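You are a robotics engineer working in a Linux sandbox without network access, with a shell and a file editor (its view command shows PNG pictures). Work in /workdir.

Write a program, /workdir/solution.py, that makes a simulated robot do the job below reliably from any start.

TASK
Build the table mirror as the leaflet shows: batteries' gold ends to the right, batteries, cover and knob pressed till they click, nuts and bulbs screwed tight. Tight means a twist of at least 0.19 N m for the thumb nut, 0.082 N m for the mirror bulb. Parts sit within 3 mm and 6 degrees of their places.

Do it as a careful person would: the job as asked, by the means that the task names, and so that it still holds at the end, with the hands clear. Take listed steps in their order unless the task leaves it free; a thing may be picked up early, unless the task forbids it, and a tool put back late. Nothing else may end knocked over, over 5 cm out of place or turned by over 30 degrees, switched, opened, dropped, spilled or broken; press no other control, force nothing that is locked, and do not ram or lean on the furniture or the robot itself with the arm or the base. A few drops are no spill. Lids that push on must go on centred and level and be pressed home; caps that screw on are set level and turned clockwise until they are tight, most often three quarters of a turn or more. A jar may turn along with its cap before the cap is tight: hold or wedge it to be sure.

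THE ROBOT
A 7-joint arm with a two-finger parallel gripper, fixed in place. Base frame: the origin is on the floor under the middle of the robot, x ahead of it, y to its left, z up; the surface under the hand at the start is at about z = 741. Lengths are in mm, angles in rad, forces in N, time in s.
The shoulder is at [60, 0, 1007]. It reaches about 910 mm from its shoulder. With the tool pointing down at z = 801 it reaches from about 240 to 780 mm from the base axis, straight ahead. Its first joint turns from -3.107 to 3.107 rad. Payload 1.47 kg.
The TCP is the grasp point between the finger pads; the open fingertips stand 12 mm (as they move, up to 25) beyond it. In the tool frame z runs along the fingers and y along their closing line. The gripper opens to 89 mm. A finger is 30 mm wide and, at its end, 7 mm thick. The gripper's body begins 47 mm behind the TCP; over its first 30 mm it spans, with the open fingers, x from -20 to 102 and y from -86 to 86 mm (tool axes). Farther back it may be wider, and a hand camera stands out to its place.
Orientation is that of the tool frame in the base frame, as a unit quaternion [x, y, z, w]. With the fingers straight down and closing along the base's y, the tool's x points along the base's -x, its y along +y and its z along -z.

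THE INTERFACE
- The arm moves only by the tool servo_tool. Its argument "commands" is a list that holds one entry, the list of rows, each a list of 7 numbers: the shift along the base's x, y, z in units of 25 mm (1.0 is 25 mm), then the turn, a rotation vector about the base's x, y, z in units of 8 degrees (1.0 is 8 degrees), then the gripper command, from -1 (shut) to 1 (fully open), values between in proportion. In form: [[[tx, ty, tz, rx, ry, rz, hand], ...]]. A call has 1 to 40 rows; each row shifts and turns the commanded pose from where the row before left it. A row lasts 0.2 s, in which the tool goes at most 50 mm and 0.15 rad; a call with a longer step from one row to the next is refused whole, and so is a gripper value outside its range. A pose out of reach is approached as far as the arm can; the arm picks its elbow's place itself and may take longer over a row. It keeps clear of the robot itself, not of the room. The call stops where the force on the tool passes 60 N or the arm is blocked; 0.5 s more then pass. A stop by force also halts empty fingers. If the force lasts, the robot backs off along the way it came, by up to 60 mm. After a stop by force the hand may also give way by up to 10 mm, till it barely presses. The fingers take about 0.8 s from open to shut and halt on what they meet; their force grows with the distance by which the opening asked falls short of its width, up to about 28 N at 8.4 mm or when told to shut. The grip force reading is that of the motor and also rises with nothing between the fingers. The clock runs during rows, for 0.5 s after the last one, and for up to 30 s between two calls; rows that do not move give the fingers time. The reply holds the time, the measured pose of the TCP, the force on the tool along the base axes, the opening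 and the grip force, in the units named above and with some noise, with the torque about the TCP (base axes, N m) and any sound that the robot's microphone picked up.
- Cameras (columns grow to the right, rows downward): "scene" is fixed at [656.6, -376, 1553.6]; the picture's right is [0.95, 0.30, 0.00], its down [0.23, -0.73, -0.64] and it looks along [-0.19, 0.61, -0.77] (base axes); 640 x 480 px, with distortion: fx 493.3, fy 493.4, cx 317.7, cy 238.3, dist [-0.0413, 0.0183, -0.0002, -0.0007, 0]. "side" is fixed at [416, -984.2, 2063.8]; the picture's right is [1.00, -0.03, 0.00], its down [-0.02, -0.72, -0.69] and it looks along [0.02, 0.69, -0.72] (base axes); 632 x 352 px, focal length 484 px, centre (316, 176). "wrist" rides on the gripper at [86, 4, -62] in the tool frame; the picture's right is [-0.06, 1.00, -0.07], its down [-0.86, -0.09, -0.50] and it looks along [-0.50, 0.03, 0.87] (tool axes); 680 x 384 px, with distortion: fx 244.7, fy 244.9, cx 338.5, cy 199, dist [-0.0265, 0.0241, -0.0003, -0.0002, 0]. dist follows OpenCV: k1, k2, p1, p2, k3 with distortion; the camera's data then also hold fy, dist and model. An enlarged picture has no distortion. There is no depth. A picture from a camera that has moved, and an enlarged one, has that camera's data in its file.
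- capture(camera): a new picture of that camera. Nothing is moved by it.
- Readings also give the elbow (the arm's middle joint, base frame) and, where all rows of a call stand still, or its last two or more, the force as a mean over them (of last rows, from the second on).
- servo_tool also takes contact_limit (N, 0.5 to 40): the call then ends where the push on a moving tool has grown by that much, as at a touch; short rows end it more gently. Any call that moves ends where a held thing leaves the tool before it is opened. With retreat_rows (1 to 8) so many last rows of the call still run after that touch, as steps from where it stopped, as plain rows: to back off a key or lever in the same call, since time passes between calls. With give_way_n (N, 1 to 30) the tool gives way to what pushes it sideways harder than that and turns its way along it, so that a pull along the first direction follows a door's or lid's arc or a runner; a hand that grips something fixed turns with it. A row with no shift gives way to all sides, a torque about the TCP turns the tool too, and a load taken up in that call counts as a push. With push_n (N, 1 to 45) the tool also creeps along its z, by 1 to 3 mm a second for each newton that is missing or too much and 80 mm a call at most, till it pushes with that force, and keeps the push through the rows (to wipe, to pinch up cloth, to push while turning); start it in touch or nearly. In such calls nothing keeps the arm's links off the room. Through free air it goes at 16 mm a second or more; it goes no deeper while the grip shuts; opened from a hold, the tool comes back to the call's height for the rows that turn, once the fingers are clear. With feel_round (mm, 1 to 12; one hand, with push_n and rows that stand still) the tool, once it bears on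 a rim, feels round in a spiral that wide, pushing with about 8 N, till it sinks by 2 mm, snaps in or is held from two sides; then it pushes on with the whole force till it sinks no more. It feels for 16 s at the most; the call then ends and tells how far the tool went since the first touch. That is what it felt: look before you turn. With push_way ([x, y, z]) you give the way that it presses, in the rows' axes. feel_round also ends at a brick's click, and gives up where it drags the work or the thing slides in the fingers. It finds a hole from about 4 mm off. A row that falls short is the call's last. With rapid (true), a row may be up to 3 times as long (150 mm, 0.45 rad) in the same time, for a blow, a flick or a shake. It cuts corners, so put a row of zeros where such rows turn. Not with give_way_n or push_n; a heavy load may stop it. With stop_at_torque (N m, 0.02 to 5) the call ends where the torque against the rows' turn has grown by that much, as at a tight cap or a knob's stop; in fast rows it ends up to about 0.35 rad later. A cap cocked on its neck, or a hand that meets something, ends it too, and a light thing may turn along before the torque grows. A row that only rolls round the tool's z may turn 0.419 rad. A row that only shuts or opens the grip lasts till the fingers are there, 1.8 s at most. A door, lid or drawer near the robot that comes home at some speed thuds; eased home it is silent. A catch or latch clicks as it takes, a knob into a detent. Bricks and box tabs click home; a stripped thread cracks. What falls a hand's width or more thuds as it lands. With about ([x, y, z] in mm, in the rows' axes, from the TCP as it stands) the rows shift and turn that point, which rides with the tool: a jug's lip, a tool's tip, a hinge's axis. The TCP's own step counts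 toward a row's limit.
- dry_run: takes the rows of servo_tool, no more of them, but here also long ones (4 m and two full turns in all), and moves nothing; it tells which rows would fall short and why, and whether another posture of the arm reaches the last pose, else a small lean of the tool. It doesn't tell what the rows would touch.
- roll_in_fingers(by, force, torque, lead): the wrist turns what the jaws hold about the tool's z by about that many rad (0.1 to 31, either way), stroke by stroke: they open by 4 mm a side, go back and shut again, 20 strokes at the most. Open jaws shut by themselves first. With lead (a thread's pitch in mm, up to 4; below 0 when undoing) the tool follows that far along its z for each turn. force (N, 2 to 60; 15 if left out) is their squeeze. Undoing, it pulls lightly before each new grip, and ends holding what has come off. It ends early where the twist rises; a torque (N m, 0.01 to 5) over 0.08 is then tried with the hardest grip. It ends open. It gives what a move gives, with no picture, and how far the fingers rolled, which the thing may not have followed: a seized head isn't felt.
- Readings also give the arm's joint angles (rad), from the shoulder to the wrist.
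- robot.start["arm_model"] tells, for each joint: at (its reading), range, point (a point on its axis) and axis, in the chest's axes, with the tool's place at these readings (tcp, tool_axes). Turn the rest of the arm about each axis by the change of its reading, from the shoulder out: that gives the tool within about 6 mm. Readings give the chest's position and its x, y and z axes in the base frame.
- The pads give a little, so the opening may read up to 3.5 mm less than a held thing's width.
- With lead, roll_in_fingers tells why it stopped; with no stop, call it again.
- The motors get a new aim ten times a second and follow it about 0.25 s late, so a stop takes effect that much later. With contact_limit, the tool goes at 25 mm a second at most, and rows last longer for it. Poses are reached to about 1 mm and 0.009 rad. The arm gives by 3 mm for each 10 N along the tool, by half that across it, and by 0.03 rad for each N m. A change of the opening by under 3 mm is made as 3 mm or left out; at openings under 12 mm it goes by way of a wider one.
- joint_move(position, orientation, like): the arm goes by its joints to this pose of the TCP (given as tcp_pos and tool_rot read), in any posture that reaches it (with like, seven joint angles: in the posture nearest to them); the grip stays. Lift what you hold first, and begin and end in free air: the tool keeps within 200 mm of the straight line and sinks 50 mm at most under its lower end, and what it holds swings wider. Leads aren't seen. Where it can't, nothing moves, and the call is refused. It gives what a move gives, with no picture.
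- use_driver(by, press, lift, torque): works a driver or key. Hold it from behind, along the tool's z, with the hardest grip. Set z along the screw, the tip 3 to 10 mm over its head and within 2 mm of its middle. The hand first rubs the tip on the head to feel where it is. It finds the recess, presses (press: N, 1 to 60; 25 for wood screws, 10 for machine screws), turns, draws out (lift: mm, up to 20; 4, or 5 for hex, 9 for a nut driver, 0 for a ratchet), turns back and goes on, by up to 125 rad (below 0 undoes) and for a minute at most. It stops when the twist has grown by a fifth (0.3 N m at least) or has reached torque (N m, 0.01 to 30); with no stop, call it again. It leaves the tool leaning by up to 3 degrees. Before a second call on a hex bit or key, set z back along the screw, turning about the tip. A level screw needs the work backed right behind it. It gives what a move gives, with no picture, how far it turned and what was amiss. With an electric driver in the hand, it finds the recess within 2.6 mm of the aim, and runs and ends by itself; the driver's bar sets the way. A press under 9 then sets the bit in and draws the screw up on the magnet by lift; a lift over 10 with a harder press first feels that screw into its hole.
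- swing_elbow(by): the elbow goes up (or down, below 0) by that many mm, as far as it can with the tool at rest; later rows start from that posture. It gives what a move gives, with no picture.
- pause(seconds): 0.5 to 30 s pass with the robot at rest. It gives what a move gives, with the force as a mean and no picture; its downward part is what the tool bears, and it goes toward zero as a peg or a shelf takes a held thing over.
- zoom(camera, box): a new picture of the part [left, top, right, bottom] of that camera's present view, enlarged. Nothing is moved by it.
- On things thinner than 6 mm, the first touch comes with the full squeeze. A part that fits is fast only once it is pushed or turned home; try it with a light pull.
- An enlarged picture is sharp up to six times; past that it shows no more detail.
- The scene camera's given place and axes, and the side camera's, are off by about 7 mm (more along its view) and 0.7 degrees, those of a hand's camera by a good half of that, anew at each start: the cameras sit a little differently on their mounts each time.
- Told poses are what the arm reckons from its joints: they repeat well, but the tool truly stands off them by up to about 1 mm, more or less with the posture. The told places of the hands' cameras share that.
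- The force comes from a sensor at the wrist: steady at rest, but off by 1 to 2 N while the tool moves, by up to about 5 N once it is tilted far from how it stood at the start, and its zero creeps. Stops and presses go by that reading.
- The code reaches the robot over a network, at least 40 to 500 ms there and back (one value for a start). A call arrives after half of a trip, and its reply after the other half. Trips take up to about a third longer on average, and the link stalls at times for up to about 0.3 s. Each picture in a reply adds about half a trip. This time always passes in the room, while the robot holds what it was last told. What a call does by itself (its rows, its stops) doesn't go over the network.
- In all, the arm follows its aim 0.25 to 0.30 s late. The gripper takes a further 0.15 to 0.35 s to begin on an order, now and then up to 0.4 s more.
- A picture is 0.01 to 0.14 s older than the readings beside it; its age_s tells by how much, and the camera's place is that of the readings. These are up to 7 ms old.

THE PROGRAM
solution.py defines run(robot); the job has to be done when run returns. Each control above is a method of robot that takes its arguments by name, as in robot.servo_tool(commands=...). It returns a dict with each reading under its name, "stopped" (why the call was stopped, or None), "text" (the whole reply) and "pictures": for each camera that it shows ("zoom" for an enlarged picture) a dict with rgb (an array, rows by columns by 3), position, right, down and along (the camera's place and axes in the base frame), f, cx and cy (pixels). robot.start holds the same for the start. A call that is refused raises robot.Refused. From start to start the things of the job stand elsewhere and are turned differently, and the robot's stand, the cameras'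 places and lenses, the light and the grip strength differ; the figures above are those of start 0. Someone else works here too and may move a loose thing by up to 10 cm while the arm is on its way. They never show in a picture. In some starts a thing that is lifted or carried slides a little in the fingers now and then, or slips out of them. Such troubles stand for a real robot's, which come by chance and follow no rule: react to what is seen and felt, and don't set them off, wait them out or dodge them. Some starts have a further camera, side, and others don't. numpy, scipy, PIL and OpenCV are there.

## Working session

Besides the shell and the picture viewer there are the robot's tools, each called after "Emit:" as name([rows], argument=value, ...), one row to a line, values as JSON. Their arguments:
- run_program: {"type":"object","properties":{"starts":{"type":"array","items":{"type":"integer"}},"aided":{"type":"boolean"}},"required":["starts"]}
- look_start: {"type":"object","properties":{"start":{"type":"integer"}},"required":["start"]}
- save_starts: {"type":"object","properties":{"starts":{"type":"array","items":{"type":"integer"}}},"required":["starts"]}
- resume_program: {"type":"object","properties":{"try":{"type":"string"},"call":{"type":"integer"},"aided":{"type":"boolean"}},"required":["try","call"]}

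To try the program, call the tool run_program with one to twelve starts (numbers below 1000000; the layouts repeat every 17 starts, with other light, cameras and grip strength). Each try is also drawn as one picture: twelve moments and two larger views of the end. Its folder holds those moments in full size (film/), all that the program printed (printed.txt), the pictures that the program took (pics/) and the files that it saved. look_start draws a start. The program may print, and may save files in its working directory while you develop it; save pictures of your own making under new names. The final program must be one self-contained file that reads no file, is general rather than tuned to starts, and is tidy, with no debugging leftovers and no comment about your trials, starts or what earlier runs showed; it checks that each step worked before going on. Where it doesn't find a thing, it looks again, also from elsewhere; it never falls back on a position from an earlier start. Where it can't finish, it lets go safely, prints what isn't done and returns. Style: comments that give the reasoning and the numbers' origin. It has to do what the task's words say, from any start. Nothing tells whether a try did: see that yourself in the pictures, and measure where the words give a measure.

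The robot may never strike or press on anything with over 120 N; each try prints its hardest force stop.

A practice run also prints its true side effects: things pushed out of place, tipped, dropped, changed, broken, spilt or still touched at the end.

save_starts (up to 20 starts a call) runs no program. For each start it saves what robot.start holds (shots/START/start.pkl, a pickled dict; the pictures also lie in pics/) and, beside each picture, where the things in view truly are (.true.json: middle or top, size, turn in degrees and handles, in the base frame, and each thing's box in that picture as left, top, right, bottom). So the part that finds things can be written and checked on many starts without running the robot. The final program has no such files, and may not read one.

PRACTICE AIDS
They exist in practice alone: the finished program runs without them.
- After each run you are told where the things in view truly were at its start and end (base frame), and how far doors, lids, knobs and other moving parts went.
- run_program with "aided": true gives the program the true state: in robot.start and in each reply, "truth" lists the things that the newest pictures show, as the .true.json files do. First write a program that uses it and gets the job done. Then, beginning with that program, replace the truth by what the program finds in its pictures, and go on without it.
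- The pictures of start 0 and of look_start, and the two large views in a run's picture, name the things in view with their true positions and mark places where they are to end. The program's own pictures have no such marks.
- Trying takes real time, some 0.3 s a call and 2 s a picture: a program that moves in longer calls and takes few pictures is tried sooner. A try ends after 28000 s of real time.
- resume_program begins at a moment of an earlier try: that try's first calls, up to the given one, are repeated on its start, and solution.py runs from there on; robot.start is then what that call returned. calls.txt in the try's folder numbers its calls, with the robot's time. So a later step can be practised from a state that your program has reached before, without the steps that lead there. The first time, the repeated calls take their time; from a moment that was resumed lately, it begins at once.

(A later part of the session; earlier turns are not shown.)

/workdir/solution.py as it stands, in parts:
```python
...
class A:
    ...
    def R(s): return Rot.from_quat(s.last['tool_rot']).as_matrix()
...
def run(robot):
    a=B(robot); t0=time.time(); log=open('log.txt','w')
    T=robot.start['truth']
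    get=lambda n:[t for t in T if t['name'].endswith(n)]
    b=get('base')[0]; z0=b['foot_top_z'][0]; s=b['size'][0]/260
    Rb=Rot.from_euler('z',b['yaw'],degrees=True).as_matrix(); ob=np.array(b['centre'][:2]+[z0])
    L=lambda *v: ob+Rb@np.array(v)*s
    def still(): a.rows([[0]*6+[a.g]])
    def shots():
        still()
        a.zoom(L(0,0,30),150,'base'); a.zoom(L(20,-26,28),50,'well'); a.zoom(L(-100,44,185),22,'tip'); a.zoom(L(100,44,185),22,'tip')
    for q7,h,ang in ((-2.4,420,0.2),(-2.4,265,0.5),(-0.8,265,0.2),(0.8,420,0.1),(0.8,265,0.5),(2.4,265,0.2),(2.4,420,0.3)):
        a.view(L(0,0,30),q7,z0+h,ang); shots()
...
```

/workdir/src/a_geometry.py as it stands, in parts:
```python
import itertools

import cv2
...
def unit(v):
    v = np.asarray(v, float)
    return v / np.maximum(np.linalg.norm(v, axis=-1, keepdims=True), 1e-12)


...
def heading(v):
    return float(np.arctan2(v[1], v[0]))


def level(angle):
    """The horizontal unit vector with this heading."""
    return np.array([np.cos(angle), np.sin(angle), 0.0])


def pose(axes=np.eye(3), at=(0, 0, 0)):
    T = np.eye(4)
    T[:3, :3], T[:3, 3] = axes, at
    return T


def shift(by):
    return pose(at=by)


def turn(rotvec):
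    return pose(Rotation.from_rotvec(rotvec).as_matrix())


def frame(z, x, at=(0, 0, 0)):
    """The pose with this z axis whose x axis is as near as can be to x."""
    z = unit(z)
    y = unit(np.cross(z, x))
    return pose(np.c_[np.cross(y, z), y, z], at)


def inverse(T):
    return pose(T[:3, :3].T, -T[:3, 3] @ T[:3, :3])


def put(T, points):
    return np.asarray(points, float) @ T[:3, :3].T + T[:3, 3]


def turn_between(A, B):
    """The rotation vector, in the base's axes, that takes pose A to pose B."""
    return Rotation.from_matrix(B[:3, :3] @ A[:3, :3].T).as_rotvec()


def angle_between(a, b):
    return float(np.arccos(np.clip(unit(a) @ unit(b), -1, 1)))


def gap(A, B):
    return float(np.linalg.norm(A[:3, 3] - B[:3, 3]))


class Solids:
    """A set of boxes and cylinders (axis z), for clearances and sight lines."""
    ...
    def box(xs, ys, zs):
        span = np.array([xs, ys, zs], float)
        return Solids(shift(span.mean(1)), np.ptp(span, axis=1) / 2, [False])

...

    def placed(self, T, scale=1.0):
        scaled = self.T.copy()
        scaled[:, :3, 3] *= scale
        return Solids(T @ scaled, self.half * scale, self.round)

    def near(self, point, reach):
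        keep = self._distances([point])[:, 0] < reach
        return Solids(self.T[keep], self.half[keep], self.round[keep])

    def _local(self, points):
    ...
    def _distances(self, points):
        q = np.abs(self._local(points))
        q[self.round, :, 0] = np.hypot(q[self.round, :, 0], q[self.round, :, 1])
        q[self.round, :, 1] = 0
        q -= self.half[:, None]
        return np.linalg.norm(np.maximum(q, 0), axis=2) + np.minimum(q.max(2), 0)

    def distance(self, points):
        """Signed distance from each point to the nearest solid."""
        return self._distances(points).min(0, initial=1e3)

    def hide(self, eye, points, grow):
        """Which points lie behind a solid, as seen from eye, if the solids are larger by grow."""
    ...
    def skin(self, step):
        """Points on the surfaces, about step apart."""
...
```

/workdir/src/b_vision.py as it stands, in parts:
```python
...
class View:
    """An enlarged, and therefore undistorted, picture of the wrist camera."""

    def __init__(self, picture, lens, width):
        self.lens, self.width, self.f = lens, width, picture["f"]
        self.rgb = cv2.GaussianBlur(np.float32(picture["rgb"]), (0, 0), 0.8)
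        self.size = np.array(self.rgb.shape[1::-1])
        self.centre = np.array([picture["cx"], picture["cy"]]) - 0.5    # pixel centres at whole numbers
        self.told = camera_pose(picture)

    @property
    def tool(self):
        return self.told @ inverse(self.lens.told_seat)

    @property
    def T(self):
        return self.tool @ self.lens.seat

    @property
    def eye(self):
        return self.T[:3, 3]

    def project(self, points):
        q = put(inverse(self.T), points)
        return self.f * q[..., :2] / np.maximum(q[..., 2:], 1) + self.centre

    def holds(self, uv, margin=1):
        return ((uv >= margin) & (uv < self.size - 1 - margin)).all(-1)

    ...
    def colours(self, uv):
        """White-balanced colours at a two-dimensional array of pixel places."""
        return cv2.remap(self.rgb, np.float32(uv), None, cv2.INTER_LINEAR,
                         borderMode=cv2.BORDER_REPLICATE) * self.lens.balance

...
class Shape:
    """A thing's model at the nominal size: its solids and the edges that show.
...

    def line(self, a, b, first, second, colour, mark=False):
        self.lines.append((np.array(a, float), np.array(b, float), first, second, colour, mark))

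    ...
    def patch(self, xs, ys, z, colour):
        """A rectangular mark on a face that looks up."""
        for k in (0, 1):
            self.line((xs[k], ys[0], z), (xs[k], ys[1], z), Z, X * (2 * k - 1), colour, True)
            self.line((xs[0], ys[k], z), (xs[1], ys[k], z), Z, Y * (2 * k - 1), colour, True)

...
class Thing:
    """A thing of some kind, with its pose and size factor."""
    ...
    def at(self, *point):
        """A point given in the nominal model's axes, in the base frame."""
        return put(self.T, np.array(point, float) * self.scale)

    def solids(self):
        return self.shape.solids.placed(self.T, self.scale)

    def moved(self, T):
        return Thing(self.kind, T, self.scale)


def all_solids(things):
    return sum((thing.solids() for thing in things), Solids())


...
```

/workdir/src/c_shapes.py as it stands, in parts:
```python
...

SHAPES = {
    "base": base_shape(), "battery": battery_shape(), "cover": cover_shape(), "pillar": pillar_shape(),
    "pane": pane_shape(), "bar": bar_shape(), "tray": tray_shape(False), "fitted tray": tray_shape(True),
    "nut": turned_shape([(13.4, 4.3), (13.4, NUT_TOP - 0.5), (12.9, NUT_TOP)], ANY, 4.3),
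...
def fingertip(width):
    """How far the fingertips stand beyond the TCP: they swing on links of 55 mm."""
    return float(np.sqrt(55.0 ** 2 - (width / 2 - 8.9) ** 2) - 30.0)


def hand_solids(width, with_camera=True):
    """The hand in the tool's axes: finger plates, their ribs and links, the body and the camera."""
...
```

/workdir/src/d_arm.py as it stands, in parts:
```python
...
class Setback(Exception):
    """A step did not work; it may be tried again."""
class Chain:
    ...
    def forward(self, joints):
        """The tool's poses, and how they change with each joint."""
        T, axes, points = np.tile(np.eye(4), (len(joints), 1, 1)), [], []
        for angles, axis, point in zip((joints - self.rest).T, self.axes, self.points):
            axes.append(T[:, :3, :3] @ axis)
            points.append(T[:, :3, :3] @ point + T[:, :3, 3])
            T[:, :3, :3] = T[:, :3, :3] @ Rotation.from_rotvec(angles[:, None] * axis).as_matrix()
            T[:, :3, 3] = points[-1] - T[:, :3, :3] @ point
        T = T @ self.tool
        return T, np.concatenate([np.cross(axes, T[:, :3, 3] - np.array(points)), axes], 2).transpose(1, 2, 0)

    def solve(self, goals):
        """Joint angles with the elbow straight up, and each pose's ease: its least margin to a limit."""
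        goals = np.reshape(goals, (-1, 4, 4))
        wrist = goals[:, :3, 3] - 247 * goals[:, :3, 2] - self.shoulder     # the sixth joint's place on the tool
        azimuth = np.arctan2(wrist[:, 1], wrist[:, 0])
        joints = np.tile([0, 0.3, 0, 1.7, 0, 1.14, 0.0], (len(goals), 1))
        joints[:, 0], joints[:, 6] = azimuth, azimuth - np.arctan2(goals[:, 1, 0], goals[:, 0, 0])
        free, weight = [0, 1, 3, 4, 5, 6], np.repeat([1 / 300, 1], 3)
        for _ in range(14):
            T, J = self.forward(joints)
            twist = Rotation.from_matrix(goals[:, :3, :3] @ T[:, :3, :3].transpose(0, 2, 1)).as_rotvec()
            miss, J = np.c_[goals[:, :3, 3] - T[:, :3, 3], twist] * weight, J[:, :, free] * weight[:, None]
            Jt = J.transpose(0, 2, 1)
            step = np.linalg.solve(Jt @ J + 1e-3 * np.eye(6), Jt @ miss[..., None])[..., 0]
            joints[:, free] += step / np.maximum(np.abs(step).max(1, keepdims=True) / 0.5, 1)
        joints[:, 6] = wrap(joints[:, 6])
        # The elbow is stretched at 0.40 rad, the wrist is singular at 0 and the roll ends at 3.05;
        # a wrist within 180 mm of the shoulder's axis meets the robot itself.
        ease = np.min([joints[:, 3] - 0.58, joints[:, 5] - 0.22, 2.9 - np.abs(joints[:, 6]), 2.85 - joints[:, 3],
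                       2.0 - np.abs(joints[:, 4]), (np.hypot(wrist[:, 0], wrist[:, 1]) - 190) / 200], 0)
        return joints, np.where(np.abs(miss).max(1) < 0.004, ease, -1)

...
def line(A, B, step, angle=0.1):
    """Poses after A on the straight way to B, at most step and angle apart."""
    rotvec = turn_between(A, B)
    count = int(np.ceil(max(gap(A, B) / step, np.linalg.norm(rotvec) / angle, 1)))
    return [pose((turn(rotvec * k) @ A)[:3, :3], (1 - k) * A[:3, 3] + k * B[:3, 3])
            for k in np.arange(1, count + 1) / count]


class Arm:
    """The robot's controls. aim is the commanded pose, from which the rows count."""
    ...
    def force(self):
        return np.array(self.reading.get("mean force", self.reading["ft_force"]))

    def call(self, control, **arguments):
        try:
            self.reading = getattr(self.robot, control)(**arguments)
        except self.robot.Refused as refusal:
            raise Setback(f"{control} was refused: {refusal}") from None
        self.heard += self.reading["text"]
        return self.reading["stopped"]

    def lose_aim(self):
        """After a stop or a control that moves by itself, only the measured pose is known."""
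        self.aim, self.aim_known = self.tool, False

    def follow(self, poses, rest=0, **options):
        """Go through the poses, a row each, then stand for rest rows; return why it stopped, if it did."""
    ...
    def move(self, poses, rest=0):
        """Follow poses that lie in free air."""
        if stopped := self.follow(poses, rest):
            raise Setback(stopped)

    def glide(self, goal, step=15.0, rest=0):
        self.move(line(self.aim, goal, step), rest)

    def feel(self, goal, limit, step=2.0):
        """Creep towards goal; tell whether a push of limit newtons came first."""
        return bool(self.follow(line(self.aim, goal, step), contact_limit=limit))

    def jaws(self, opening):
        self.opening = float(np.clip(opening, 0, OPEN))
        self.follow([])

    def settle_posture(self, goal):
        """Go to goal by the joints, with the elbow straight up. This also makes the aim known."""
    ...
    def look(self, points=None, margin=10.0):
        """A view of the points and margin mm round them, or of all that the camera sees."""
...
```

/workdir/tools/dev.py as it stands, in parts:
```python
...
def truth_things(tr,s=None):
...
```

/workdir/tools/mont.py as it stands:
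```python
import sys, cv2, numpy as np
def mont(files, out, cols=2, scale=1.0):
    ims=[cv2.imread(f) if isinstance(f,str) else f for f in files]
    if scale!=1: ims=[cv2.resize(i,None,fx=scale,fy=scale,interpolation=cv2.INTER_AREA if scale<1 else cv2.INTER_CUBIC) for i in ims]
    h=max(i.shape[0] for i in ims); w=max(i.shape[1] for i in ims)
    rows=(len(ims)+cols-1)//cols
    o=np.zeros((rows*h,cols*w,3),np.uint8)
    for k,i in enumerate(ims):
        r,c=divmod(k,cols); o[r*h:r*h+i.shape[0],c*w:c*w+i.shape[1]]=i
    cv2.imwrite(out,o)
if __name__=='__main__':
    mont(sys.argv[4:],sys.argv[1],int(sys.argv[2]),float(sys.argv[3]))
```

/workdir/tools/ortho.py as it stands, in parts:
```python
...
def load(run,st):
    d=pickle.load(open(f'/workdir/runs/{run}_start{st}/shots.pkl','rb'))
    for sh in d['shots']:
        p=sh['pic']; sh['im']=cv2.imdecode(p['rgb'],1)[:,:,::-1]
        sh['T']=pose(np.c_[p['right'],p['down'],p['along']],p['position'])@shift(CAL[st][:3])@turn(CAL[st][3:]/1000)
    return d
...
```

```bash
cd /workdir && python3 - <<'EOF'
p='src/a_geometry.py'; s=open(p).read()
s=s.replace("import itertools\n","import functools\nimport itertools\nfrom collections import namedtuple\n")
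s=s.replace('''    def placed(self, T, scale=1.0):''','''    def __getitem__(self, which):
        return Solids(self.T[which], self.half[which], self.round[which])

    def placed(self, T, scale=1.0):''')
s=s.replace('''        keep = self._distances([point])[:, 0] < reach
        return Solids(self.T[keep], self.half[keep], self.round[keep])
''','''        return self[self.distances([point])[:, 0] < reach]
''')
s=s.replace("_distances","distances")
s+='''

class Hull:
    """Points on solids that move with the tool, to measure their room."""

    def __init__(self, solids):
        self.centres, self.radii = solids.T[:, :3, 3], np.linalg.norm(solids.half, axis=1)
        steps = np.maximum(self.radii / 8, 3)
        self.skins = [solids[[k]].skin(step) for k, step in enumerate(steps)]
        self.allowance = steps - 3      # large solids have fewer points and are given more room for it

    def clearance(self, T, obstacles, enough):
        """The least distance to the obstacles at tool pose T, if it is less than enough."""
        close = obstacles.distances(put(T, self.centres)) - self.radii - self.allowance < enough
        return min([enough] + [obstacles[close[:, k]].distance(put(T, self.skins[k])).min() - self.allowance[k]
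                               for k in np.flatnonzero(close.any(0))])
'''
open(p,'w').write(s)
p='src/c_shapes.py'; s=open(p).read()
s=s.replace('''SHAPES = {''','''def leaflet_shape():
    """An A3 board that leans back; its origin is the middle of its lower edge."""
    shape, board = Shape(), turn(1.10 * X)
    shape.patch((-210, 210), (0, 297), 0, WHITE)
    shape.lines = [(*put(board, line[:4]), *line[4:]) for line in shape.lines]
    shape.solids = Solids.box((-210, 210), (0, 297), (-6, 0)).placed(board)
    return shape


SHAPES = {
    "leaflet": leaflet_shape(),''')
s+='''

@functools.cache
def hand_hull(width):
    return Hull(hand_solids(width))
'''
open(p,'w').write(s)
p='src/d_arm.py'; s=open(p).read()
s=s.replace('''        """The tool's poses, and how they change with each joint."""''','''        """The tool's poses, how they change with each joint, and the joints' places."""''')
s=s.replace('''        T = T @ self.tool
        return T, np.concatenate([np.cross(axes, T[:, :3, 3] - np.array(points)), axes], 2).transpose(1, 2, 0)''','''        T, points = T @ self.tool, np.array(points)
        return T, np.concatenate([np.cross(axes, T[:, :3, 3] - points), axes], 2).transpose(1, 2, 0), points''')
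s=s.replace("T, J = self.forward(joints)","T, J, _ = self.forward(joints)")
open(p,'w').write(s)
EOF
cat > src/f_bench.py <<'EOF'
# ---------------------------------------------------------------------------
# The bench: what stands where, and how the hand gets about and looks at it.
# ---------------------------------------------------------------------------

def raised(T, by):
    return shift(by * Z) @ T


class Bench:
    """All things that have been found, and the one in the hand with its pose in the tool's axes."""

    def __init__(self, robot):
        self.arm = Arm(robot)
        self.chain, self.lens = self.arm.chain, self.arm.lens
        self.table = 741.0          # as the task tells it, to about 1 cm, until it is measured
        self.things, self.held, self.in_hand = [], None, None

    def obstacles(self, *left_out):
        table = Solids.box((-2e3, 2e3), (-2e3, 2e3), (self.table - 200, self.table))
        return table + all_solids(t for t in self.things if t is not self.held and t not in left_out)

    def outward(self, point):
        return unit((point - self.chain.shoulder) * [1, 1, 0])

    def within_reach(self, T):
        """T, drawn towards the middle of the arm's range as far as is needed."""
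        way = self.outward(T[:3, 3])
        way *= np.sign(430 - way @ (T[:3, 3] - self.chain.shoulder))
        poses = [shift(way * by) @ T for by in range(0, 240, 6)]
        return poses[np.argmax(self.chain.ease(poses) > 0)]

    def forearm_room(self, joints, obstacles):
        """The clearance of the wrist and the forearm, taken as 55 mm in radius."""
        points = self.chain.forward(np.atleast_2d(joints))[2]
        return obstacles.distance(np.linspace(points[5], points[3], 10).reshape(-1, 3)).min() - 55

    def route(self, goal, height):
        """A way up to height, across by the joints and down to goal; and the poses of it that go sideways."""
        legs, sideways = [], []
        for end in (self.arm.aim, goal):
            straight = [end] + line(end, raised(end, max(height - end[2, 3], 0)), 25)
            legs.append(straight if self.chain.ease(straight[-1])[0] > 0 else
                        [end] + [self.within_reach(T) for T in straight[1:]])
            sideways += [T for T, plumb in zip(legs[-1], straight) if gap(T, plumb) > 1]
        first, last = self.chain.solve([leg[-1] for leg in legs])[0]
        # Each joint's share of a row keeps the tool under 45 mm and 0.14 rad.
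        count = int(np.abs(last - first) @ [14, 10, 0, 10, 7.2, 7.2, 7.2]) + 2
        across = list(self.chain.forward(np.linspace(first, last, count + 1)[1:-1])[0])
        return legs[0][1:] + across + legs[1][::-1], sideways + across

    def travel(self, goal):
        """Go to goal by the lowest way that leaves 18 mm round the hand and what it holds."""
        arm, obstacles = self.arm, self.obstacles()
        hulls = [hand_hull(round(max(arm.width, arm.opening)))]
        if self.held:
            hulls.append(Hull(self.held.moved(self.in_hand).solids()))
        best = (0.0, None)
        for height in max(arm.aim[2, 3], goal[2, 3]) + np.arange(0, 330, 30):
            poses, sideways = self.route(goal, height)
            between = [T for A, B in zip(sideways, sideways[1:]) if gap(A, B) < 50 for T in line(A, B, 15)]
            room = min(hull.clearance(T, obstacles, 18) for T in sideways + between for hull in hulls)
            best = max(best, (room, poses), key=lambda way: way[0])
            if room >= 18:
                break
        if best[1] is None:
            raise Setback("there is no free way for the hand")
        poses = [T for A, B in zip([arm.aim] + best[1], best[1]) if gap(A, B) > 0.01 or not np.allclose(A, B)
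                 for T in line(A, B, 45, 0.14)]
        arm.move(poses, rest=1)
        if not arm.aim_known or abs(arm.reading["joint angles"][2]) > 0.3:
            arm.settle_posture(goal)

    def viewpoint(self, point, distance, camera_side, aside=0.0, lean=0.0):
        """A tool pose that shows point 0.25 rad from the tool's axis, clear of the fingers, and aside rad sideways."""
        T = frame(-Z, level(camera_side)) @ turn(lean * Y)
        sight = unit([-0.25, np.tan(aside), 1])
        return shift(point) @ T @ shift(-self.lens.seat[:3, 3] - distance * sight)

    def stereo(self, point, distance, left_out=()):
        """Two tool poses that show point freely from directions 0.8 rad apart, the nearer pose first."""
        obstacles, hull = self.obstacles(), hand_hull(round(max(self.arm.width, self.arm.opening)))
        screens = self.obstacles(*left_out)
        now, best = np.array(self.arm.reading["joint angles"]), (np.inf, None)
        for farther, side, lean in itertools.product((0, 50, 100, 160), np.radians(range(0, 360, 30)), (0, 0.25)):
            cost = farther / 60 + lean
            if cost >= best[0]:
                continue
            pair = np.array([self.viewpoint(point, distance + farther, side, aside, lean) for aside in (-0.4, 0.4)])
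            joints, ease = self.chain.solve(pair)
            away = np.abs(joints - now).sum(1)
            cost += 0.15 * away.min()
            if cost < best[0] and ease.min() > 0 and min(hull.clearance(T, obstacles, 20) for T in pair) >= 20:
                spots = point + 8 * np.array([X, -X, Y, -Y]) + 8 * Z
                cost += sum(screens.hide((T @ self.lens.seat)[:3, 3], spots, 0).sum() for T in pair)
                best = min(best, (cost, pair[np.argsort(away)]), key=lambda choice: choice[0])
        if best[1] is None:
            raise Setback("the camera cannot get a view of it")
        return best[1]

    def look_twice(self, point, margin, distance, left_out=()):
        views = []
        for T in self.stereo(point, distance, left_out):
            self.travel(T)
            views.append(self.arm.look(point, margin))
        return views
EOF
cat > src/g_grasps.py <<'EOF'
# ---------------------------------------------------------------------------
# Choosing a grasp that has room and reach both where a part lies and where it goes.
# ---------------------------------------------------------------------------

# A family of grasps: the closing line and the width there, the middle of the gripped faces,
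# the leans round the closing line (degrees), how far the fingertips pass that middle (best
# first), how far the pads may sit aside, and an extra cost. Costs only rank the choices.
Family = namedtuple("Family", "across width middle leans depths asides cost")
FAMILIES = {
    "battery": [Family(Y, 14, (0, 0, 0), (90, 75, 105), (3, 2), (0, 6, 12), 0),
                Family(Z, 48.6, (0, 0, 0), (0,), (4, 1, -2), (0, 6, 11, 15), 1)],
    "cover": [Family(Y, 12, (0, 0, 8.3), (0,), (4,), (0, 6), 0), Family(Y, 12, (0, 0, 8.3), (12,), (1,), (0,), 1),
              Family(X, 32, (0, 0, 8.3), (0, 12), (4, 1), (0,), 1)],
    "pillar": [Family(across, width, (2, 0, 115), (0, 12, 25, 45), (16, 8, 0), (0,), cost)
               for across, width, cost in ((Y, 20, 0), (-Y, 20, 0), (X, 26, 0.3), (-X, 26, 0.3))],
    "pane": [Family(Y, 4, (0, 0, 112), (0, 12), (16,), (0,), 0)],
    "bar": [Family(Y, 32, (0, 0, 8), (0,), (6, 3), (0, 12), 0)],
    "nut": [Family(Y, 26.8, (0, 0, 9.2), (0, 10, 20), (5, 2, -1), (0, 5, 9, 12), 0)],
    "knob": [Family(Y, 30, (0, 0, 8.5), (0, 10, 20, 30), (5, 2, -2), (0, 5, 9), 0)],
    "cup": [Family(Y, 40, (0, 0, 42), (0, 10, 20, 30), (14, 6), (0, 6), 0)],
    "bulb": [Family(Y, 28, (0, 0, 40), (0, 10, 20), (12, 6), (0, 6), 0),
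             Family(Y, 28, (0, 0, 32), (35, 45, 55), (6, 3.5, 1, -1.5, -4), (0,), 0.1),
             Family(Y, 28, (0, 0, 36), (90, 75, 105), (9, 5, 3, 1.8), (0, 8), 0.2),
             Family(Z, 62, (0, 0, 31), (0,), (9, 5), (0, 6), 2)],
}
Grasp = namedtuple("Grasp", "cost T width")                 # T is the tool's pose in the part's axes
Stance = namedtuple("Stance", "cost which opening")         # one of several tool poses, and how wide to open there
Plan = namedtuple("Plan", "cost grasp start opening goal parting")
NO_STANCE = Stance(np.inf, None, None)


def grasps(thing):
    found = []
    for family in FAMILIES[thing.kind]:
        down = -X if family.across[2] else -Z
        square = frame(down, np.cross(family.across, down), np.multiply(family.middle, thing.scale))
        width = family.width * thing.scale
        for lean, depth, aside in itertools.product(family.leans, family.depths, family.asides):
            for signed_lean, signed_aside in itertools.product({lean, -lean}, {aside, -aside}):
                T = square @ turn(np.radians(signed_lean) * Y) @ shift([signed_aside, 0, depth - fingertip(width)])
                found.append(Grasp(family.cost + 0.25 * family.depths.index(depth) + (aside / 12) ** 2, T, width))
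    return sorted(found, key=lambda grasp: grasp.cost)


def symmetries(kind):
    """The turns that leave a part as it is; round parts are tried every 10 degrees."""
    count = {"pillar": 1, "cover": 2, "pane": 2, "bar": 2}.get(kind, 36)
    return np.array([turn(2 * np.pi * k / count * Z) for k in range(count)])


def stand_off(T, rise):
    """Where the hand waits over its goal T: up, and back so that the camera sees past the part."""
    return shift((rise + 14) * Z - 20 * unit(T[:3, 0] * [1, 1, 0])) @ T


def best_stance(bench, poses, width, obstacles, rise, limit=np.inf, gaps=(6, 3.5, 2)):
    """The best of these tool poses for the hand to come down to, round something of that width."""
    tilts = np.arccos(np.clip(-poses[:, 2, 2], -1, 1))
    usable = np.flatnonzero(tilts < 1.1)
    if not len(usable):
        return NO_STANCE
    joints, ease = bench.chain.solve(np.r_[poses[usable], [stand_off(T, rise) for T in poses[usable]]])
    ease = ease.reshape(2, -1).min(0)
    costs = np.where(ease > 0, 0.8 * tilts[usable] + 2 * np.maximum(0.25 - ease, 0), np.inf)
    costs += 0.02 * np.abs(joints[:len(usable), 6] - bench.arm.reading["joint angles"][6])
    best = NO_STANCE
    for k in np.argsort(costs):
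        T = poses[usable[k]]
        if costs[k] >= min(best.cost, limit):
            break
        # 0.5 mm is what poses are known to; with 2 mm there is room to spare.
        shut = hand_hull(round(width)).clearance(T, obstacles, 2)
        for rank, side_gap in enumerate(gaps if shut > 0.5 else ()):
            hull = hand_hull(round(width + 2 * side_gap))
            room = min(shut, hull.clearance(T, obstacles, 2))
            cost = costs[k] + 0.2 * rank + 0.5 * (2 - room) ** 2
            if (room > 0.5 and cost < min(best.cost, limit) and bench.forearm_room(joints[k], obstacles) > 10
                    and all(hull.clearance(raised(T, by), obstacles, 1) > 0.5 for by in (12, 30, 60, 100, 140, 180))):
                best = Stance(cost, usable[k], width + 2 * side_gap)
    return best


def plan_move(bench, thing, goals, rise, limit=6.0, instead_of=None):
    """The cheapest way to take thing to one of the goal poses, or None."""
    obstacles, turns = bench.obstacles(thing, instead_of), symmetries(thing.kind)
    starts, ends = thing.T @ turns, np.concatenate([goal @ turns for goal in goals])
    best = None
    for grasp in grasps(thing):
        if grasp.cost >= limit:
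            break
        take = best_stance(bench, starts @ grasp.T, grasp.width, obstacles, 30, limit - grasp.cost)
        if take is NO_STANCE:
            continue
        leave = best_stance(bench, ends @ grasp.T, grasp.width, obstacles, rise, limit - grasp.cost - take.cost, (3, 2))
        if leave is not NO_STANCE:
            limit = grasp.cost + take.cost + leave.cost
            best = Plan(limit, grasp, starts[take.which], take.opening, ends[leave.which], leave.opening)
    return best
EOF
cat > tmp/t5.py <<'EOF'
exec(open('/workdir/tools/dev.py').read())
import json
class Fake:
    def __init__(s,S): s.start=S
    def capture(s,camera): return s.start
def world(st):
    S=pickle.load(open(f'shots/{st}/start.pkl','rb')); B=Bench(Fake(S)); tr={}
    for f in sorted(glob.glob(f'shots/{st}/pics/*.true.json')):
        for t in json.load(open(f))['things']: tr[(t['name'],*t['centre'])]=t
    tr=[t for t in tr.values() if t['name'].split()[-1] in SHAPES]
    B.things=truth_things(tr); B.table=B.things[0].T[2,3]; return B
if __name__=='__main__':
  for st in map(int,sys.argv[1:]):
    B=world(st); b=B.things[0]; s=b.scale; out=[]; t0=time.time()
    G=lambda p,R=np.eye(4): b.T@shift(np.array(p)*s)@R
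    seats=[('battery',G((0,-12,17.5+10),turn(np.pi/2*Y)),20),('battery',G((0,-40,17.5+10),turn(np.pi/2*Y)),20),('cover',G((0,-26,31)),10),('pillar',G((-100,44,31)),162),('pillar',G((100,44,31),turn(np.pi*Z)),162),('pane',G((0,44,31)),162),('bar',G((0,44,161)),32),('nut',G((-100,44,177)),16),('nut',G((100,44,177)),16)]+[('bulb',G((x,44,178.5)),12) for x in(-52,0,52)]+[('cup',G((-85,-30,31)),8),('knob',G((85,-30,31)),12)]
    done=[]
    for k,g,rise in seats:
        c=[t for t in B.things if t.kind==k and t not in done]
        if not c: continue
        t=c[0]; p=plan_move(B,t,[g],rise*s)
        tl=lambda T:round(np.degrees(angle_between((T@p.grasp.T)[:3,2],-Z)))
        out.append(k[:3]+(':NONE' if p is None else ':%.1f/%d/%d'%(p.cost,tl(p.start),tl(p.goal)))); t.T=g if k!='battery' else raised(g,-10); done.append(t)
    print(st,' '.join(out),round(time.time()-t0,1))
EOF
python3 tmp/t5.py $(seq 0 16)
```

```text
0 bat:1.3/0/0 bat:1.4/0/0 cov:0.1/0/0 pil:0.1/0/0 pil:0.1/0/0 pan:0.0/0/0 bar:0.1/0/0 nut:0.0/0/0 nut:0.0/0/0 bul:0.0/0/0 bul:1.9/35/55 bul:0.0/0/0 cup:0.3/10/10 kno:0.7/0/0 5.7
1 bat:NONE bat:NONE cov:0.0/0/0 pil:0.3/0/0 pil:0.4/12/12 pan:0.0/0/0 bar:0.1/0/0 nut:0.5/0/0 nut:0.0/0/0 bul:0.0/0/0 bul:0.3/10/10 bul:2.4/35/55 cup:0.3/0/0 kno:0.3/0/0 5.5
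2 bat:1.2/10/0 bat:NONE cov:0.0/0/0 pil:0.0/0/0 pil:0.1/0/0 pan:0.0/0/0 bar:0.0/0/0 nut:0.0/0/0 nut:0.0/0/0 bul:2.0/36/55 bul:0.0/0/0 bul:0.6/20/20 cup:0.3/10/10 kno:0.3/0/0 4.6
3 bat:0.6/0/0 bat:0.8/0/10 cov:0.2/0/0 pil:0.0/0/0 pil:0.1/0/0 pan:0.0/0/0 bar:0.0/0/0 nut:0.0/0/0 nut:0.0/0/0 bul:0.0/0/0 bul:0.0/0/0 bul:0.0/0/0 cup:0.4/0/0 kno:0.4/0/0 2.9
4 bat:0.5/0/0 bat:0.5/0/0 cov:0.0/0/0 pil:0.1/0/0 pil:0.1/0/0 pan:0.0/0/0 bar:0.0/0/0 nut:0.0/0/0 nut:0.0/0/0 bul:0.0/0/0 bul:2.2/36/55 bul:NONE cup:0.0/0/0 kno:0.4/0/0 3.8
5 bat:1.2/0/0 bat:NONE cov:0.1/0/0 pil:0.0/0/0 pil:0.1/0/0 pan:0.0/0/0 bar:0.0/0/0 nut:0.0/0/0 nut:0.0/0/0 bul:NONE bul:0.0/0/0 bul:0.0/0/0 cup:0.3/10/10 kno:0.3/0/0 5.1
6 bat:NONE bat:NONE cov:0.1/0/0 pil:0.0/0/0 pil:0.1/0/0 pan:0.0/0/0 bar:0.0/0/0 nut:0.5/0/0 nut:0.2/0/0 bul:0.0/0/0 bul:NONE bul:NONE cup:0.3/10/10 kno:0.2/0/0 6.6
7 bat:NONE bat:0.5/0/0 cov:0.1/0/0 pil:0.1/0/0 pil:0.1/0/0 pan:0.1/0/0 bar:0.1/0/0 nut:0.0/0/0 nut:0.0/0/0 bul:NONE bul:0.0/0/0 bul:0.0/0/0 cup:0.0/0/0 kno:0.0/0/0 3.7
8 bat:1.2/15/42 bat:1.3/0/0 cov:0.0/0/0 pil:0.0/0/0 pil:0.1/0/0 pan:0.0/0/0 bar:0.0/0/0 nut:0.0/0/0 nut:0.0/0/0 bul:NONE bul:2.4/36/55 bul:1.4/35/55 cup:0.3/10/10 kno:0.4/0/0 5.5
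9 bat:NONE bat:1.3/15/15 cov:0.1/0/0 pil:0.0/0/0 pil:0.1/0/0 pan:0.0/0/0 bar:0.0/0/0 nut:0.0/0/0 nut:0.0/0/0 bul:0.0/0/0 bul:0.0/0/0 bul:0.0/0/0 cup:0.3/0/0 kno:0.3/0/0 4.3
10 bat:1.4/0/0 bat:1.4/0/0 cov:0.0/0/0 pil:0.0/0/0 pil:0.1/0/0 pan:0.0/0/0 bar:0.1/0/0 nut:0.0/0/0 nut:0.0/0/0 bul:0.0/0/0 bul:0.0/0/0 bul:0.0/0/0 cup:0.4/10/10 kno:0.6/0/0 5.0
11 bat:0.6/0/0 bat:0.6/0/0 cov:0.0/0/0 pil:0.0/0/0 pil:0.1/0/0 pan:0.0/0/0 bar:0.0/0/0 nut:0.0/0/0 nut:0.0/0/0 bul:1.8/35/55 bul:0.0/0/0 bul:0.2/0/0 cup:0.3/10/10 kno:0.3/0/0 3.4
12 bat:1.3/15/42 bat:1.7/0/20 cov:0.0/0/0 pil:0.1/0/0 pil:0.1/0/0 pan:0.1/0/0 bar:0.1/0/0 nut:0.0/0/0 nut:0.0/0/0 bul:2.7/36/55 bul:0.0/0/0 bul:0.0/0/0 cup:0.3/0/0 kno:0.6/10/10 6.0
13 bat:0.5/0/0 bat:0.6/0/0 cov:0.0/0/0 pil:0.1/0/0 pil:0.1/0/0 pan:0.0/0/0 bar:0.2/0/0 nut:0.0/0/0 nut:0.0/0/0 bul:0.0/0/0 bul:0.0/0/0 bul:NONE cup:0.6/0/0 kno:0.1/0/0 3.1
14 bat:1.7/15/42 bat:NONE cov:0.0/0/0 pil:0.0/0/0 pil:0.6/12/12 pan:0.1/0/0 bar:0.0/0/0 nut:0.0/0/0 nut:0.0/0/0 bul:0.0/0/0 bul:0.0/0/0 bul:0.3/10/10 cup:0.4/10/10 kno:0.3/0/0 4.8
15 bat:NONE bat:NONE cov:0.0/0/0 pil:0.0/0/0 pil:0.1/0/0 pan:0.0/0/0 bar:0.2/0/0 nut:NONE nut:1.1/0/0 bul:NONE bul:0.0/0/0 bul:NONE cup:0.4/10/10 kno:0.7/10/10 12.3
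16 bat:0.7/0/30 bat:1.0/0/0 cov:0.1/0/0 pil:0.4/12/12 pil:0.1/0/0 pan:0.1/0/0 bar:0.1/0/0 nut:0.5/10/10 nut:0.5/0/0 bul:0.0/0/0 bul:0.3/10/10 bul:1.4/35/55 cup:0.4/10/10 kno:0.2/0/0 4.7
```

```bash
cd /workdir && cat > src/h_survey.py <<'EOF'
# ---------------------------------------------------------------------------
# Measuring where things are.
# ---------------------------------------------------------------------------

SEEN = 0.6                    # a thing that is there shows 0.75 or more of its edges, a wrong guess under 0.45


def middle(thing):
    return thing.at(0, 0, 0) + thing.shape.middle * thing.scale @ thing.T[:3, :3].T


def fit_resting(bench, thing, views, reach, height=3.0):
    """Fit a thing that rests on something: one that stands is upright, one that lies may slope."""
    axis = thing.T[:3, 2]
    lying = abs(axis[2]) < 0.7
    about = frame(Z, axis if lying else thing.T[:3, 0], middle(thing))
    tilt = (0, 0.1, 0.15) if lying else (0, 0, 0.15)
    return fit(thing, views, reach, (reach, reach, height), tilt, bench.obstacles(thing), about)


def calibrate(bench, base):
    """Measure the camera's seat and colour cast and the base's pose and size, all on the base.

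    Views from four sides and two distances leave only the height open: the
    camera may sit higher and the base too. A touch settles that.
    """
    arm, lens, views = bench.arm, bench.lens, []
    azimuth = heading(bench.outward(base.at(0, 0, 0)))
    for roll, distance in ((-2.4, 460), (-2.4, 330), (-0.8, 330), (0.8, 460), (0.8, 330), (2.4, 330)):
        bench.travel(bench.within_reach(bench.viewpoint(base.at(0, 10, DECK), distance, azimuth - roll)))
        views += [arm.look([base.at(x, y, DECK) for x in (-130, 130) for y in (-70, 70)], 15),
                  arm.look(base.at(20, WELL_Y, DECK), 55)]
        views += [arm.look(base.at(x, ROD_Y, ROD_TOP - 10), 28) for x in (-ROD_X, ROD_X)]
    spots = np.array([[base.at(x, y, DECK) for x in (-50, 60) for y in (-50, -15, 20, 55)]])
    white = np.median([view.colours(view.project(spots)) for view in views[::4]], axis=(0, 1, 2))
    lens.balance = np.float32(lens.balance * white.mean() / white)
    fit(base, views[::4], 12, 10, (0, 0, 0.1), resize=0.04, reseat=True)
    if fit(base, views, 3, 10, (0, 0, 0.1), resize=0.02, reseat=True) < SEEN:
        raise Setback("the base does not look as it should")
    spot, tip = base.at(0, 35, DECK), fingertip(0)
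    poses = np.array([frame(-Z, level(side), spot + (tip + 14) * Z) for side in np.radians(range(0, 360, 15))])
    stance = best_stance(bench, poses, 14, bench.obstacles(), 30, gaps=(6,))
    arm.jaws(0)
    bench.travel(poses[stance.which])
    if not arm.feel(raised(arm.aim, -30), 3, step=1):
        raise Setback("the fingers did not meet the base")
    error = arm.tool[2, 3] - tip - spot[2]
    base.T, lens.seat = raised(base.T, error), shift(-error * Z) @ lens.seat
    bench.table = base.T[2, 3]
    arm.glide(raised(arm.aim, 30))
EOF
python3 - <<'EOF'
p='/workdir/src/b_vision.py'; s=open(p).read()
s=s.replace('''    def line(self, a, b, first''','''    @functools.cached_property
    def skin(self):
        return self.solids.skin(5)

    @property
    def middle(self):
        return (self.skin.min(0) + self.skin.max(0)) / 2

    @property
    def radius(self):
        return np.linalg.norm(self.skin - self.middle, axis=1).max()

    def line(self, a, b, first''')
s=s.replace('''    def solids(self):
        return self.shape.solids.placed(self.T, self.scale)
''','''    @property
    def middle(self):
        return self.at(*self.shape.middle)

    def skin(self):
        return put(self.T, self.shape.skin * self.scale)

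    def solids(self):
        return self.shape.solids.placed(self.T, self.scale)
''')
open(p,'w').write(s)
p='/workdir/src/h_survey.py'; s=open(p).read()
a=s.index('def middle'); b=s.index('def fit_resting')
s=s[:a]+s[b:]
s=s.replace('middle(thing)','thing.middle')
open(p,'w').write(s)
EOF
cat > src/i_handling.py <<'EOF'
# ---------------------------------------------------------------------------
# Taking a part and putting it down.
# ---------------------------------------------------------------------------

def take(bench, thing, plan, views):
    """Grip the thing as planned and lift it a little."""
    arm = bench.arm
    thing.T = plan.start
    arm.jaws(max(plan.opening, 50))
    bench.travel(stand_off(thing.T @ plan.grasp.T, 30))
    # It may have been moved while the arm was on its way.
    view = arm.look(thing.skin(), 8)
    check = thing.moved(thing.T)
    if fit_resting(bench, check, [view], 2.5, 0.3) < SEEN or np.linalg.norm(check.middle - thing.middle) > 2:
        raise Setback(f"the {thing.kind} is no longer where it was")
    fit_resting(bench, thing, views + [view], 1.5)
    grip = thing.T @ plan.grasp.T
    arm.opening = plan.opening
    arm.glide(raised(grip, 35), rest=2)
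    if arm.feel(grip, 4, step=4) and gap(arm.tool, grip) > 1.5:
        raise Setback(f"the fingers met something beside the {thing.kind}")
    arm.jaws(0)
    bench.held, bench.in_hand = thing, inverse(arm.tool) @ thing.T
    # The pads centre it and turn it square to themselves; only its place between them stays as measured.
    off = bench.in_hand @ plan.grasp.T
    bench.in_hand = shift(off[:3, 3] * [1, 0, 1]) @ turn(turn_between(np.eye(4), off) * Y) @ inverse(plan.grasp.T)
    arm.glide(raised(arm.aim, 25), step=6, rest=1)
    if not plan.grasp.width - 4 < arm.width < plan.grasp.width + 2:
        raise Setback(f"the fingers did not get the {thing.kind}")


def look_in_hand(bench):
    """Measure how the held thing sits: it can slide along the pads and swing round the closing line."""
    thing = bench.held
    thing.T = bench.arm.tool @ bench.in_hand
    view = bench.arm.look(thing.skin(), 8)
    thing.T = view.tool @ bench.in_hand
    share = fit(thing, [view], 2.5, (1, 0.3, 0.5), (0.004, 0.03, 0.01), about=view.tool @ shift(15 * Z))
    bench.in_hand = inverse(view.tool) @ thing.T
    return share


def let_go(bench, opening):
    arm = bench.arm
    bench.held.T = arm.tool @ bench.in_hand
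    bench.held = None
    arm.jaws(opening)
EOF
cat > tools/build.py <<'EOF'
"""build.py [dev files...]: concatenates src/[a-y]_*.py (+ dev hooks) into solution.py"""
import glob,sys
parts=[open(f).read().strip('\n') for f in sorted(glob.glob('/workdir/src/[0a-y]_*.py'))]
parts+=[open('/workdir/dev/'+f+'.py').read() for f in sys.argv[1:]]
s='\n\n\n'.join(parts)+'\n'
s=s.replace('"""\n\n\nimport','"""\n\nimport')
compile(s,'solution.py','exec'); open('/workdir/solution.py','w').write(s); print(len(s.splitlines()),'lines')
EOF
mkdir -p dev && cat > dev/log.py <<'EOF'
# dev hooks: log calls, views and fits to files
import pickle, time, traceback, builtins
np.set_printoptions(precision=2,suppress=True,linewidth=200)
_L={}
def note(*a):
    if 'f' not in _L: _L['f']=open('log.txt','w'); _L['p']=open('rec.pkl','wb'); _L['n']=0; _L['k']=0
    builtins.print(*a,file=_L['f'],flush=True)
def rec(*a): pickle.dump(a,_L['p']); _L['p'].flush()
_STD=('t:','tcp_pos','tool_rot','ft_force','ft_torque','width','gripper_force','joint angles','elbow','chest','mean force','joints allow')
_call=Arm.call
def _c(self,control,**k):
    r=_call(self,control,**k); R=self.reading
    opt={a:b for a,b in k.items() if a not in('commands','position','orientation','like')}
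    extra=' | '.join(l for l in R['text'].split('\n') if l and not l.startswith(_STD))
    n=len(k['commands'][0]) if 'commands' in k else ''
    note('   .',R['t'],control[:5],n,opt or '',R['tcp_pos'],'err',self.tool[:3,3]-self.aim[:3,3],'F',self.force,'M',R['ft_torque'],'w',R['width'],R['gripper_force'],'q3,7',R['joint angles'][2],R['joint angles'][6],extra[:400])
    return r
Arm.call=_c
_vi=View.__init__
def _v(self,picture,lens,width):
    _vi(self,picture,lens,width)
    if 'f' not in _L: note('')
    self.id=_L['n']; _L['n']+=1
    p=dict(picture); p['rgb']=cv2.imencode('.jpg',np.ascontiguousarray(p['rgb'][:,:,::-1]),[cv2.IMWRITE_JPEG_QUALITY,93,cv2.IMWRITE_JPEG_SAMPLING_FACTOR,cv2.IMWRITE_JPEG_SAMPLING_FACTOR_444])[1]
    rec('view',self.id,p,width)
View.__init__=_v
_fit=fit
def fit(thing,views,reach,slide,tilt,others=Solids(),about=None,**k):
    T0,s0,seat0=thing.T.copy(),thing.scale,views[0].lens.seat.copy(); m0=thing.middle
    sh=_fit(thing,views,reach,slide,tilt,others,about,**k); lens=views[0].lens
    rec('fit',_L['k'],dict(kind=thing.kind,T0=T0,s0=s0,T=thing.T,s=thing.scale,views=[v.id for v in views],args=(reach,slide,tilt),others=(others.T.astype('f4'),others.half.astype('f4'),others.round),about=about,k=k,share=sh,seat0=seat0,seat=lens.seat,told=lens.told_seat,balance=lens.balance))
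    note('  fit',_L['k'],thing.kind,'v%d+%d'%(views[0].id,len(views)),'r',reach,'share %.2f'%sh,'at',thing.middle,'moved',thing.middle-m0,'turn',np.degrees(turn_between(T0,thing.T)),'s %.4f'%thing.scale if k else '')
    _L['k']+=1
    return sh
EOF
cat > dev/exp1.py <<'EOF'
def truth_things(tr,s):
    out=[]
    for t in tr:
        k=t['name'].split()[-1]; yaw=np.radians(t['yaw']); c=np.array(t['centre']); T=frame(Z,level(yaw),[c[0],c[1],t['foot_top_z'][0]])
        if k=='leaflet' or k not in SHAPES: continue
        if k=='tray' and 'bulb' in t['name']: k='fitted tray'
        if k=='pillar': T=T@shift([-2*s,0,0])
        if k=='battery': T=frame(level(yaw),Z,c)
        if k=='bulb' and t['tilt']>45: T=frame(level(yaw-np.pi/2),Z,c)@shift([0,0,-31*s])
        out.append(Thing(k,T,s))
    return out
def run(robot):
    try: run2(robot)
    except Exception: note(traceback.format_exc()); print('exception')
def run2(robot):
    note('start'); B=Bench(robot); arm=B.arm
    tr={(t['name'],*t['centre']):t for t in robot.start['truth']}
    s=robot.start['truth'][0]['size'][0]/260
    B.things=truth_things(tr.values(),s); base=B.things[0]; B.table=base.T[2,3]
    p=arm.tool[:3,3]; top=B.chain.shoulder+430*B.outward(p)+130*Z
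    arm.glide(pose(arm.tool[:3,:3],top),40)
    arm.settle_posture(frame(-Z,level(heading(B.outward(p))+2.4),top))
    calibrate(B,base); s=base.scale
    cov=[t for t in B.things if t.kind=='cover'][0]
    B.travel(B.viewpoint(cov.middle,300,heading(B.outward(cov.middle))-2))
    for t in truth_things(robot.capture(camera='wrist')['truth'],s):
        if t.kind=='fitted tray' and not any(x.kind==t.kind for x in B.things): B.things.append(t)
    for t in B.things: t.scale=s
    tray=[t for t in B.things if t.kind=='fitted tray'][0]; tray.T[2,3]=B.table
    fit(tray,B.look_twice(tray.middle,150,320),4,(3,3,0),(0,0,0.05),B.obstacles(tray))
    G=lambda p,R=np.eye(4): shift(np.array(p)*s)@R
    seats=[('battery',G((0,-12,17.5+9),turn(np.pi/2*Y)),14),('battery',G((0,-40,17.5+9),turn(np.pi/2*Y)),14),('cover',G((0,-26,31)),4),('pillar',G((-100,44,31)),162),('pillar',G((100,44,31),turn(np.pi*Z)),162),('pane',G((0,44,31)),162),('bar',G((0,44,161)),32),('nut',G((-100,44,177)),16),('nut',G((100,44,177)),16)]+[('bulb',G((x,44,178.5)),12) for x in(-52,0,52)]+[('cup',G((-85,-30,31)),8),('knob',G((85,-30,31)),12)]
    done=[]
    def rel(t): return put(inverse(base.T),t.T[:3,3])/s
    def poke(point,sides):
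        poses=np.array([frame(-Z,level(a),point+3*Z)@turn(l*Y)@shift(-fingertip(0)*Z) for a in sides for l in (0,)])
        st=best_stance(B,poses,0,B.obstacles(),30,gaps=(0,)); note('poke',st)
        if st is NO_STANCE: return
        arm.glide(raised(arm.aim,25)); arm.jaws(0); B.travel(raised(poses[st.which],20)); arm.glide(poses[st.which],5)
        arm.feel(raised(arm.aim,-15),3,1); arm.heard=''
        for i in range(16):
            arm.follow([raised(arm.aim,-1)],rest=2)
            if arm.force[2]>43 or 'click' in arm.heard: break
        arm.follow([raised(arm.aim,-1)],rest=2)
        arm.glide(raised(arm.aim,40))
    def verify(t):
        arm.jaws(60); arm.glide(stand_off(arm.aim,0),rest=1); fit_resting(B,t,[arm.look(t.skin(),10)],4,1); note('verify',t.kind,rel(t))
    for k,g,rise in seats:
        note('=====',k); rise*=s
        try:
            c=[t for t in B.things if t.kind==k and t not in done]; t=c[0]; done.append(t)
            arm.jaws(70)
            views=B.look_twice(t.middle,t.shape.radius*s+12,150+t.shape.radius*1.3,[t])
            if abs(t.T[2,2])<0.5:
                f=t.moved(t.T@shift(t.shape.middle*s)@turn(np.pi*X)@shift(-t.shape.middle*s)); B.things.remove(t)
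                if fit_resting(B,f,views,5)>fit_resting(B,t,views,5): t.T=f.T
                B.things.append(t)
            fit_resting(B,t,views,4)
            plan=plan_move(B,t,[base.T@g],rise); note('plan',plan and (plan.cost,plan.opening,plan.parting))
            if plan is None: continue
            g=inverse(base.T)@plan.goal
            take(B,t,plan,views); look_in_hand(B)
            B.travel(stand_off(base.T@g@inverse(B.in_hand),rise)); look_in_hand(B)
            goal=base.T@g; T0=base.T
            fit(base,[arm.look(),arm.look(goal[:3,3]+rise*Z*(k not in('battery',)),40)],3,(3,3,0.3),(0,0,0.02),B.obstacles(base))
            goal=base.T@g@inverse(B.in_hand)
            arm.glide(raised(goal,rise+5),8,rest=1)
            arm.look(put(goal@B.in_hand,[0,0,rise]),25)
            over={'battery':0}.get(k,4)
            arm.feel(raised(goal,max(rise-12,-over)),4,1.5) or (rise>12 and arm.feel(raised(goal,-over),8,4))
            t.T=arm.tool@B.in_hand; note('stopped at',rel(t))
            arm.look(t.skin(),15)
            if k in('nut','bulb'):
                arm.follow([],rest=2); arm.follow([raised(arm.aim,-1.5)],rest=2); t.T=arm.tool@B.in_hand; note('pushed',rel(t))
                if angle_between(arm.aim[:3,2],-Z)>0.05 or len(c)==1:
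                    let_go(B,plan.parting); arm.look(t.skin(),15); arm.glide(raised(arm.aim,45),6); verify(t)
                    poses=np.array([frame(-Z,level(a),t.at(0,0,{'nut':4,'bulb':30}[k]))@shift(-fingertip(28)*Z) for a in np.arange(0,6.2,0.3)])
                    st=best_stance(B,poses,28*s,B.obstacles(t),20); arm.jaws(st.opening); B.travel(raised(poses[st.which],40)); arm.feel(poses[st.which],4,4); arm.jaws(0)
                    B.in_hand=inverse(arm.tool)@t.T
                B.held=None
                for i in range(6):
                    arm.call('roll_in_fingers',by=6.28,force=20,torque={'nut':0.24,'bulb':0.11}[k],lead={'nut':1.25,'bulb':2}[k]); arm.lose_aim()
                    t.T=arm.tool@B.in_hand; note('rolled',rel(t)); fit(t.moved(t.T),[arm.look(t.skin(),15)],3,(0.5,0.5,3),0)
                    if 'twist' in arm.reading['text'] or arm.reading['stopped']: break
                arm.opening=arm.width
                arm.glide(raised(arm.aim,45),8)
            else:
                let_go(B,plan.parting)
                if k=='battery': t.T=raised(t.T,-9*s)
                if k in('battery','cover','knob'):
                    arm.look(t.skin(),15)
                    top=np.r_[t.middle[:2],t.skin()[:,2].max()]
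                    poke(top,heading(base.T[:3,0])+(np.arange(0,6.2,0.2) if k=='knob' else np.array([0,np.pi])))
                else: arm.glide(raised(arm.aim,70 if k in('pillar','pane') else 35),8)
            verify(t)
        except Setback as e:
            note('SETBACK',e); B.held=None; arm.jaws(arm.width+8); arm.follow(line(arm.aim,B.within_reach(raised(arm.aim,70)),10))
    arm.follow(line(arm.aim,B.within_reach(raised(arm.aim,200)),30))
EOF
python3 tools/build.py log exp1
```

```text
1244 lines
```

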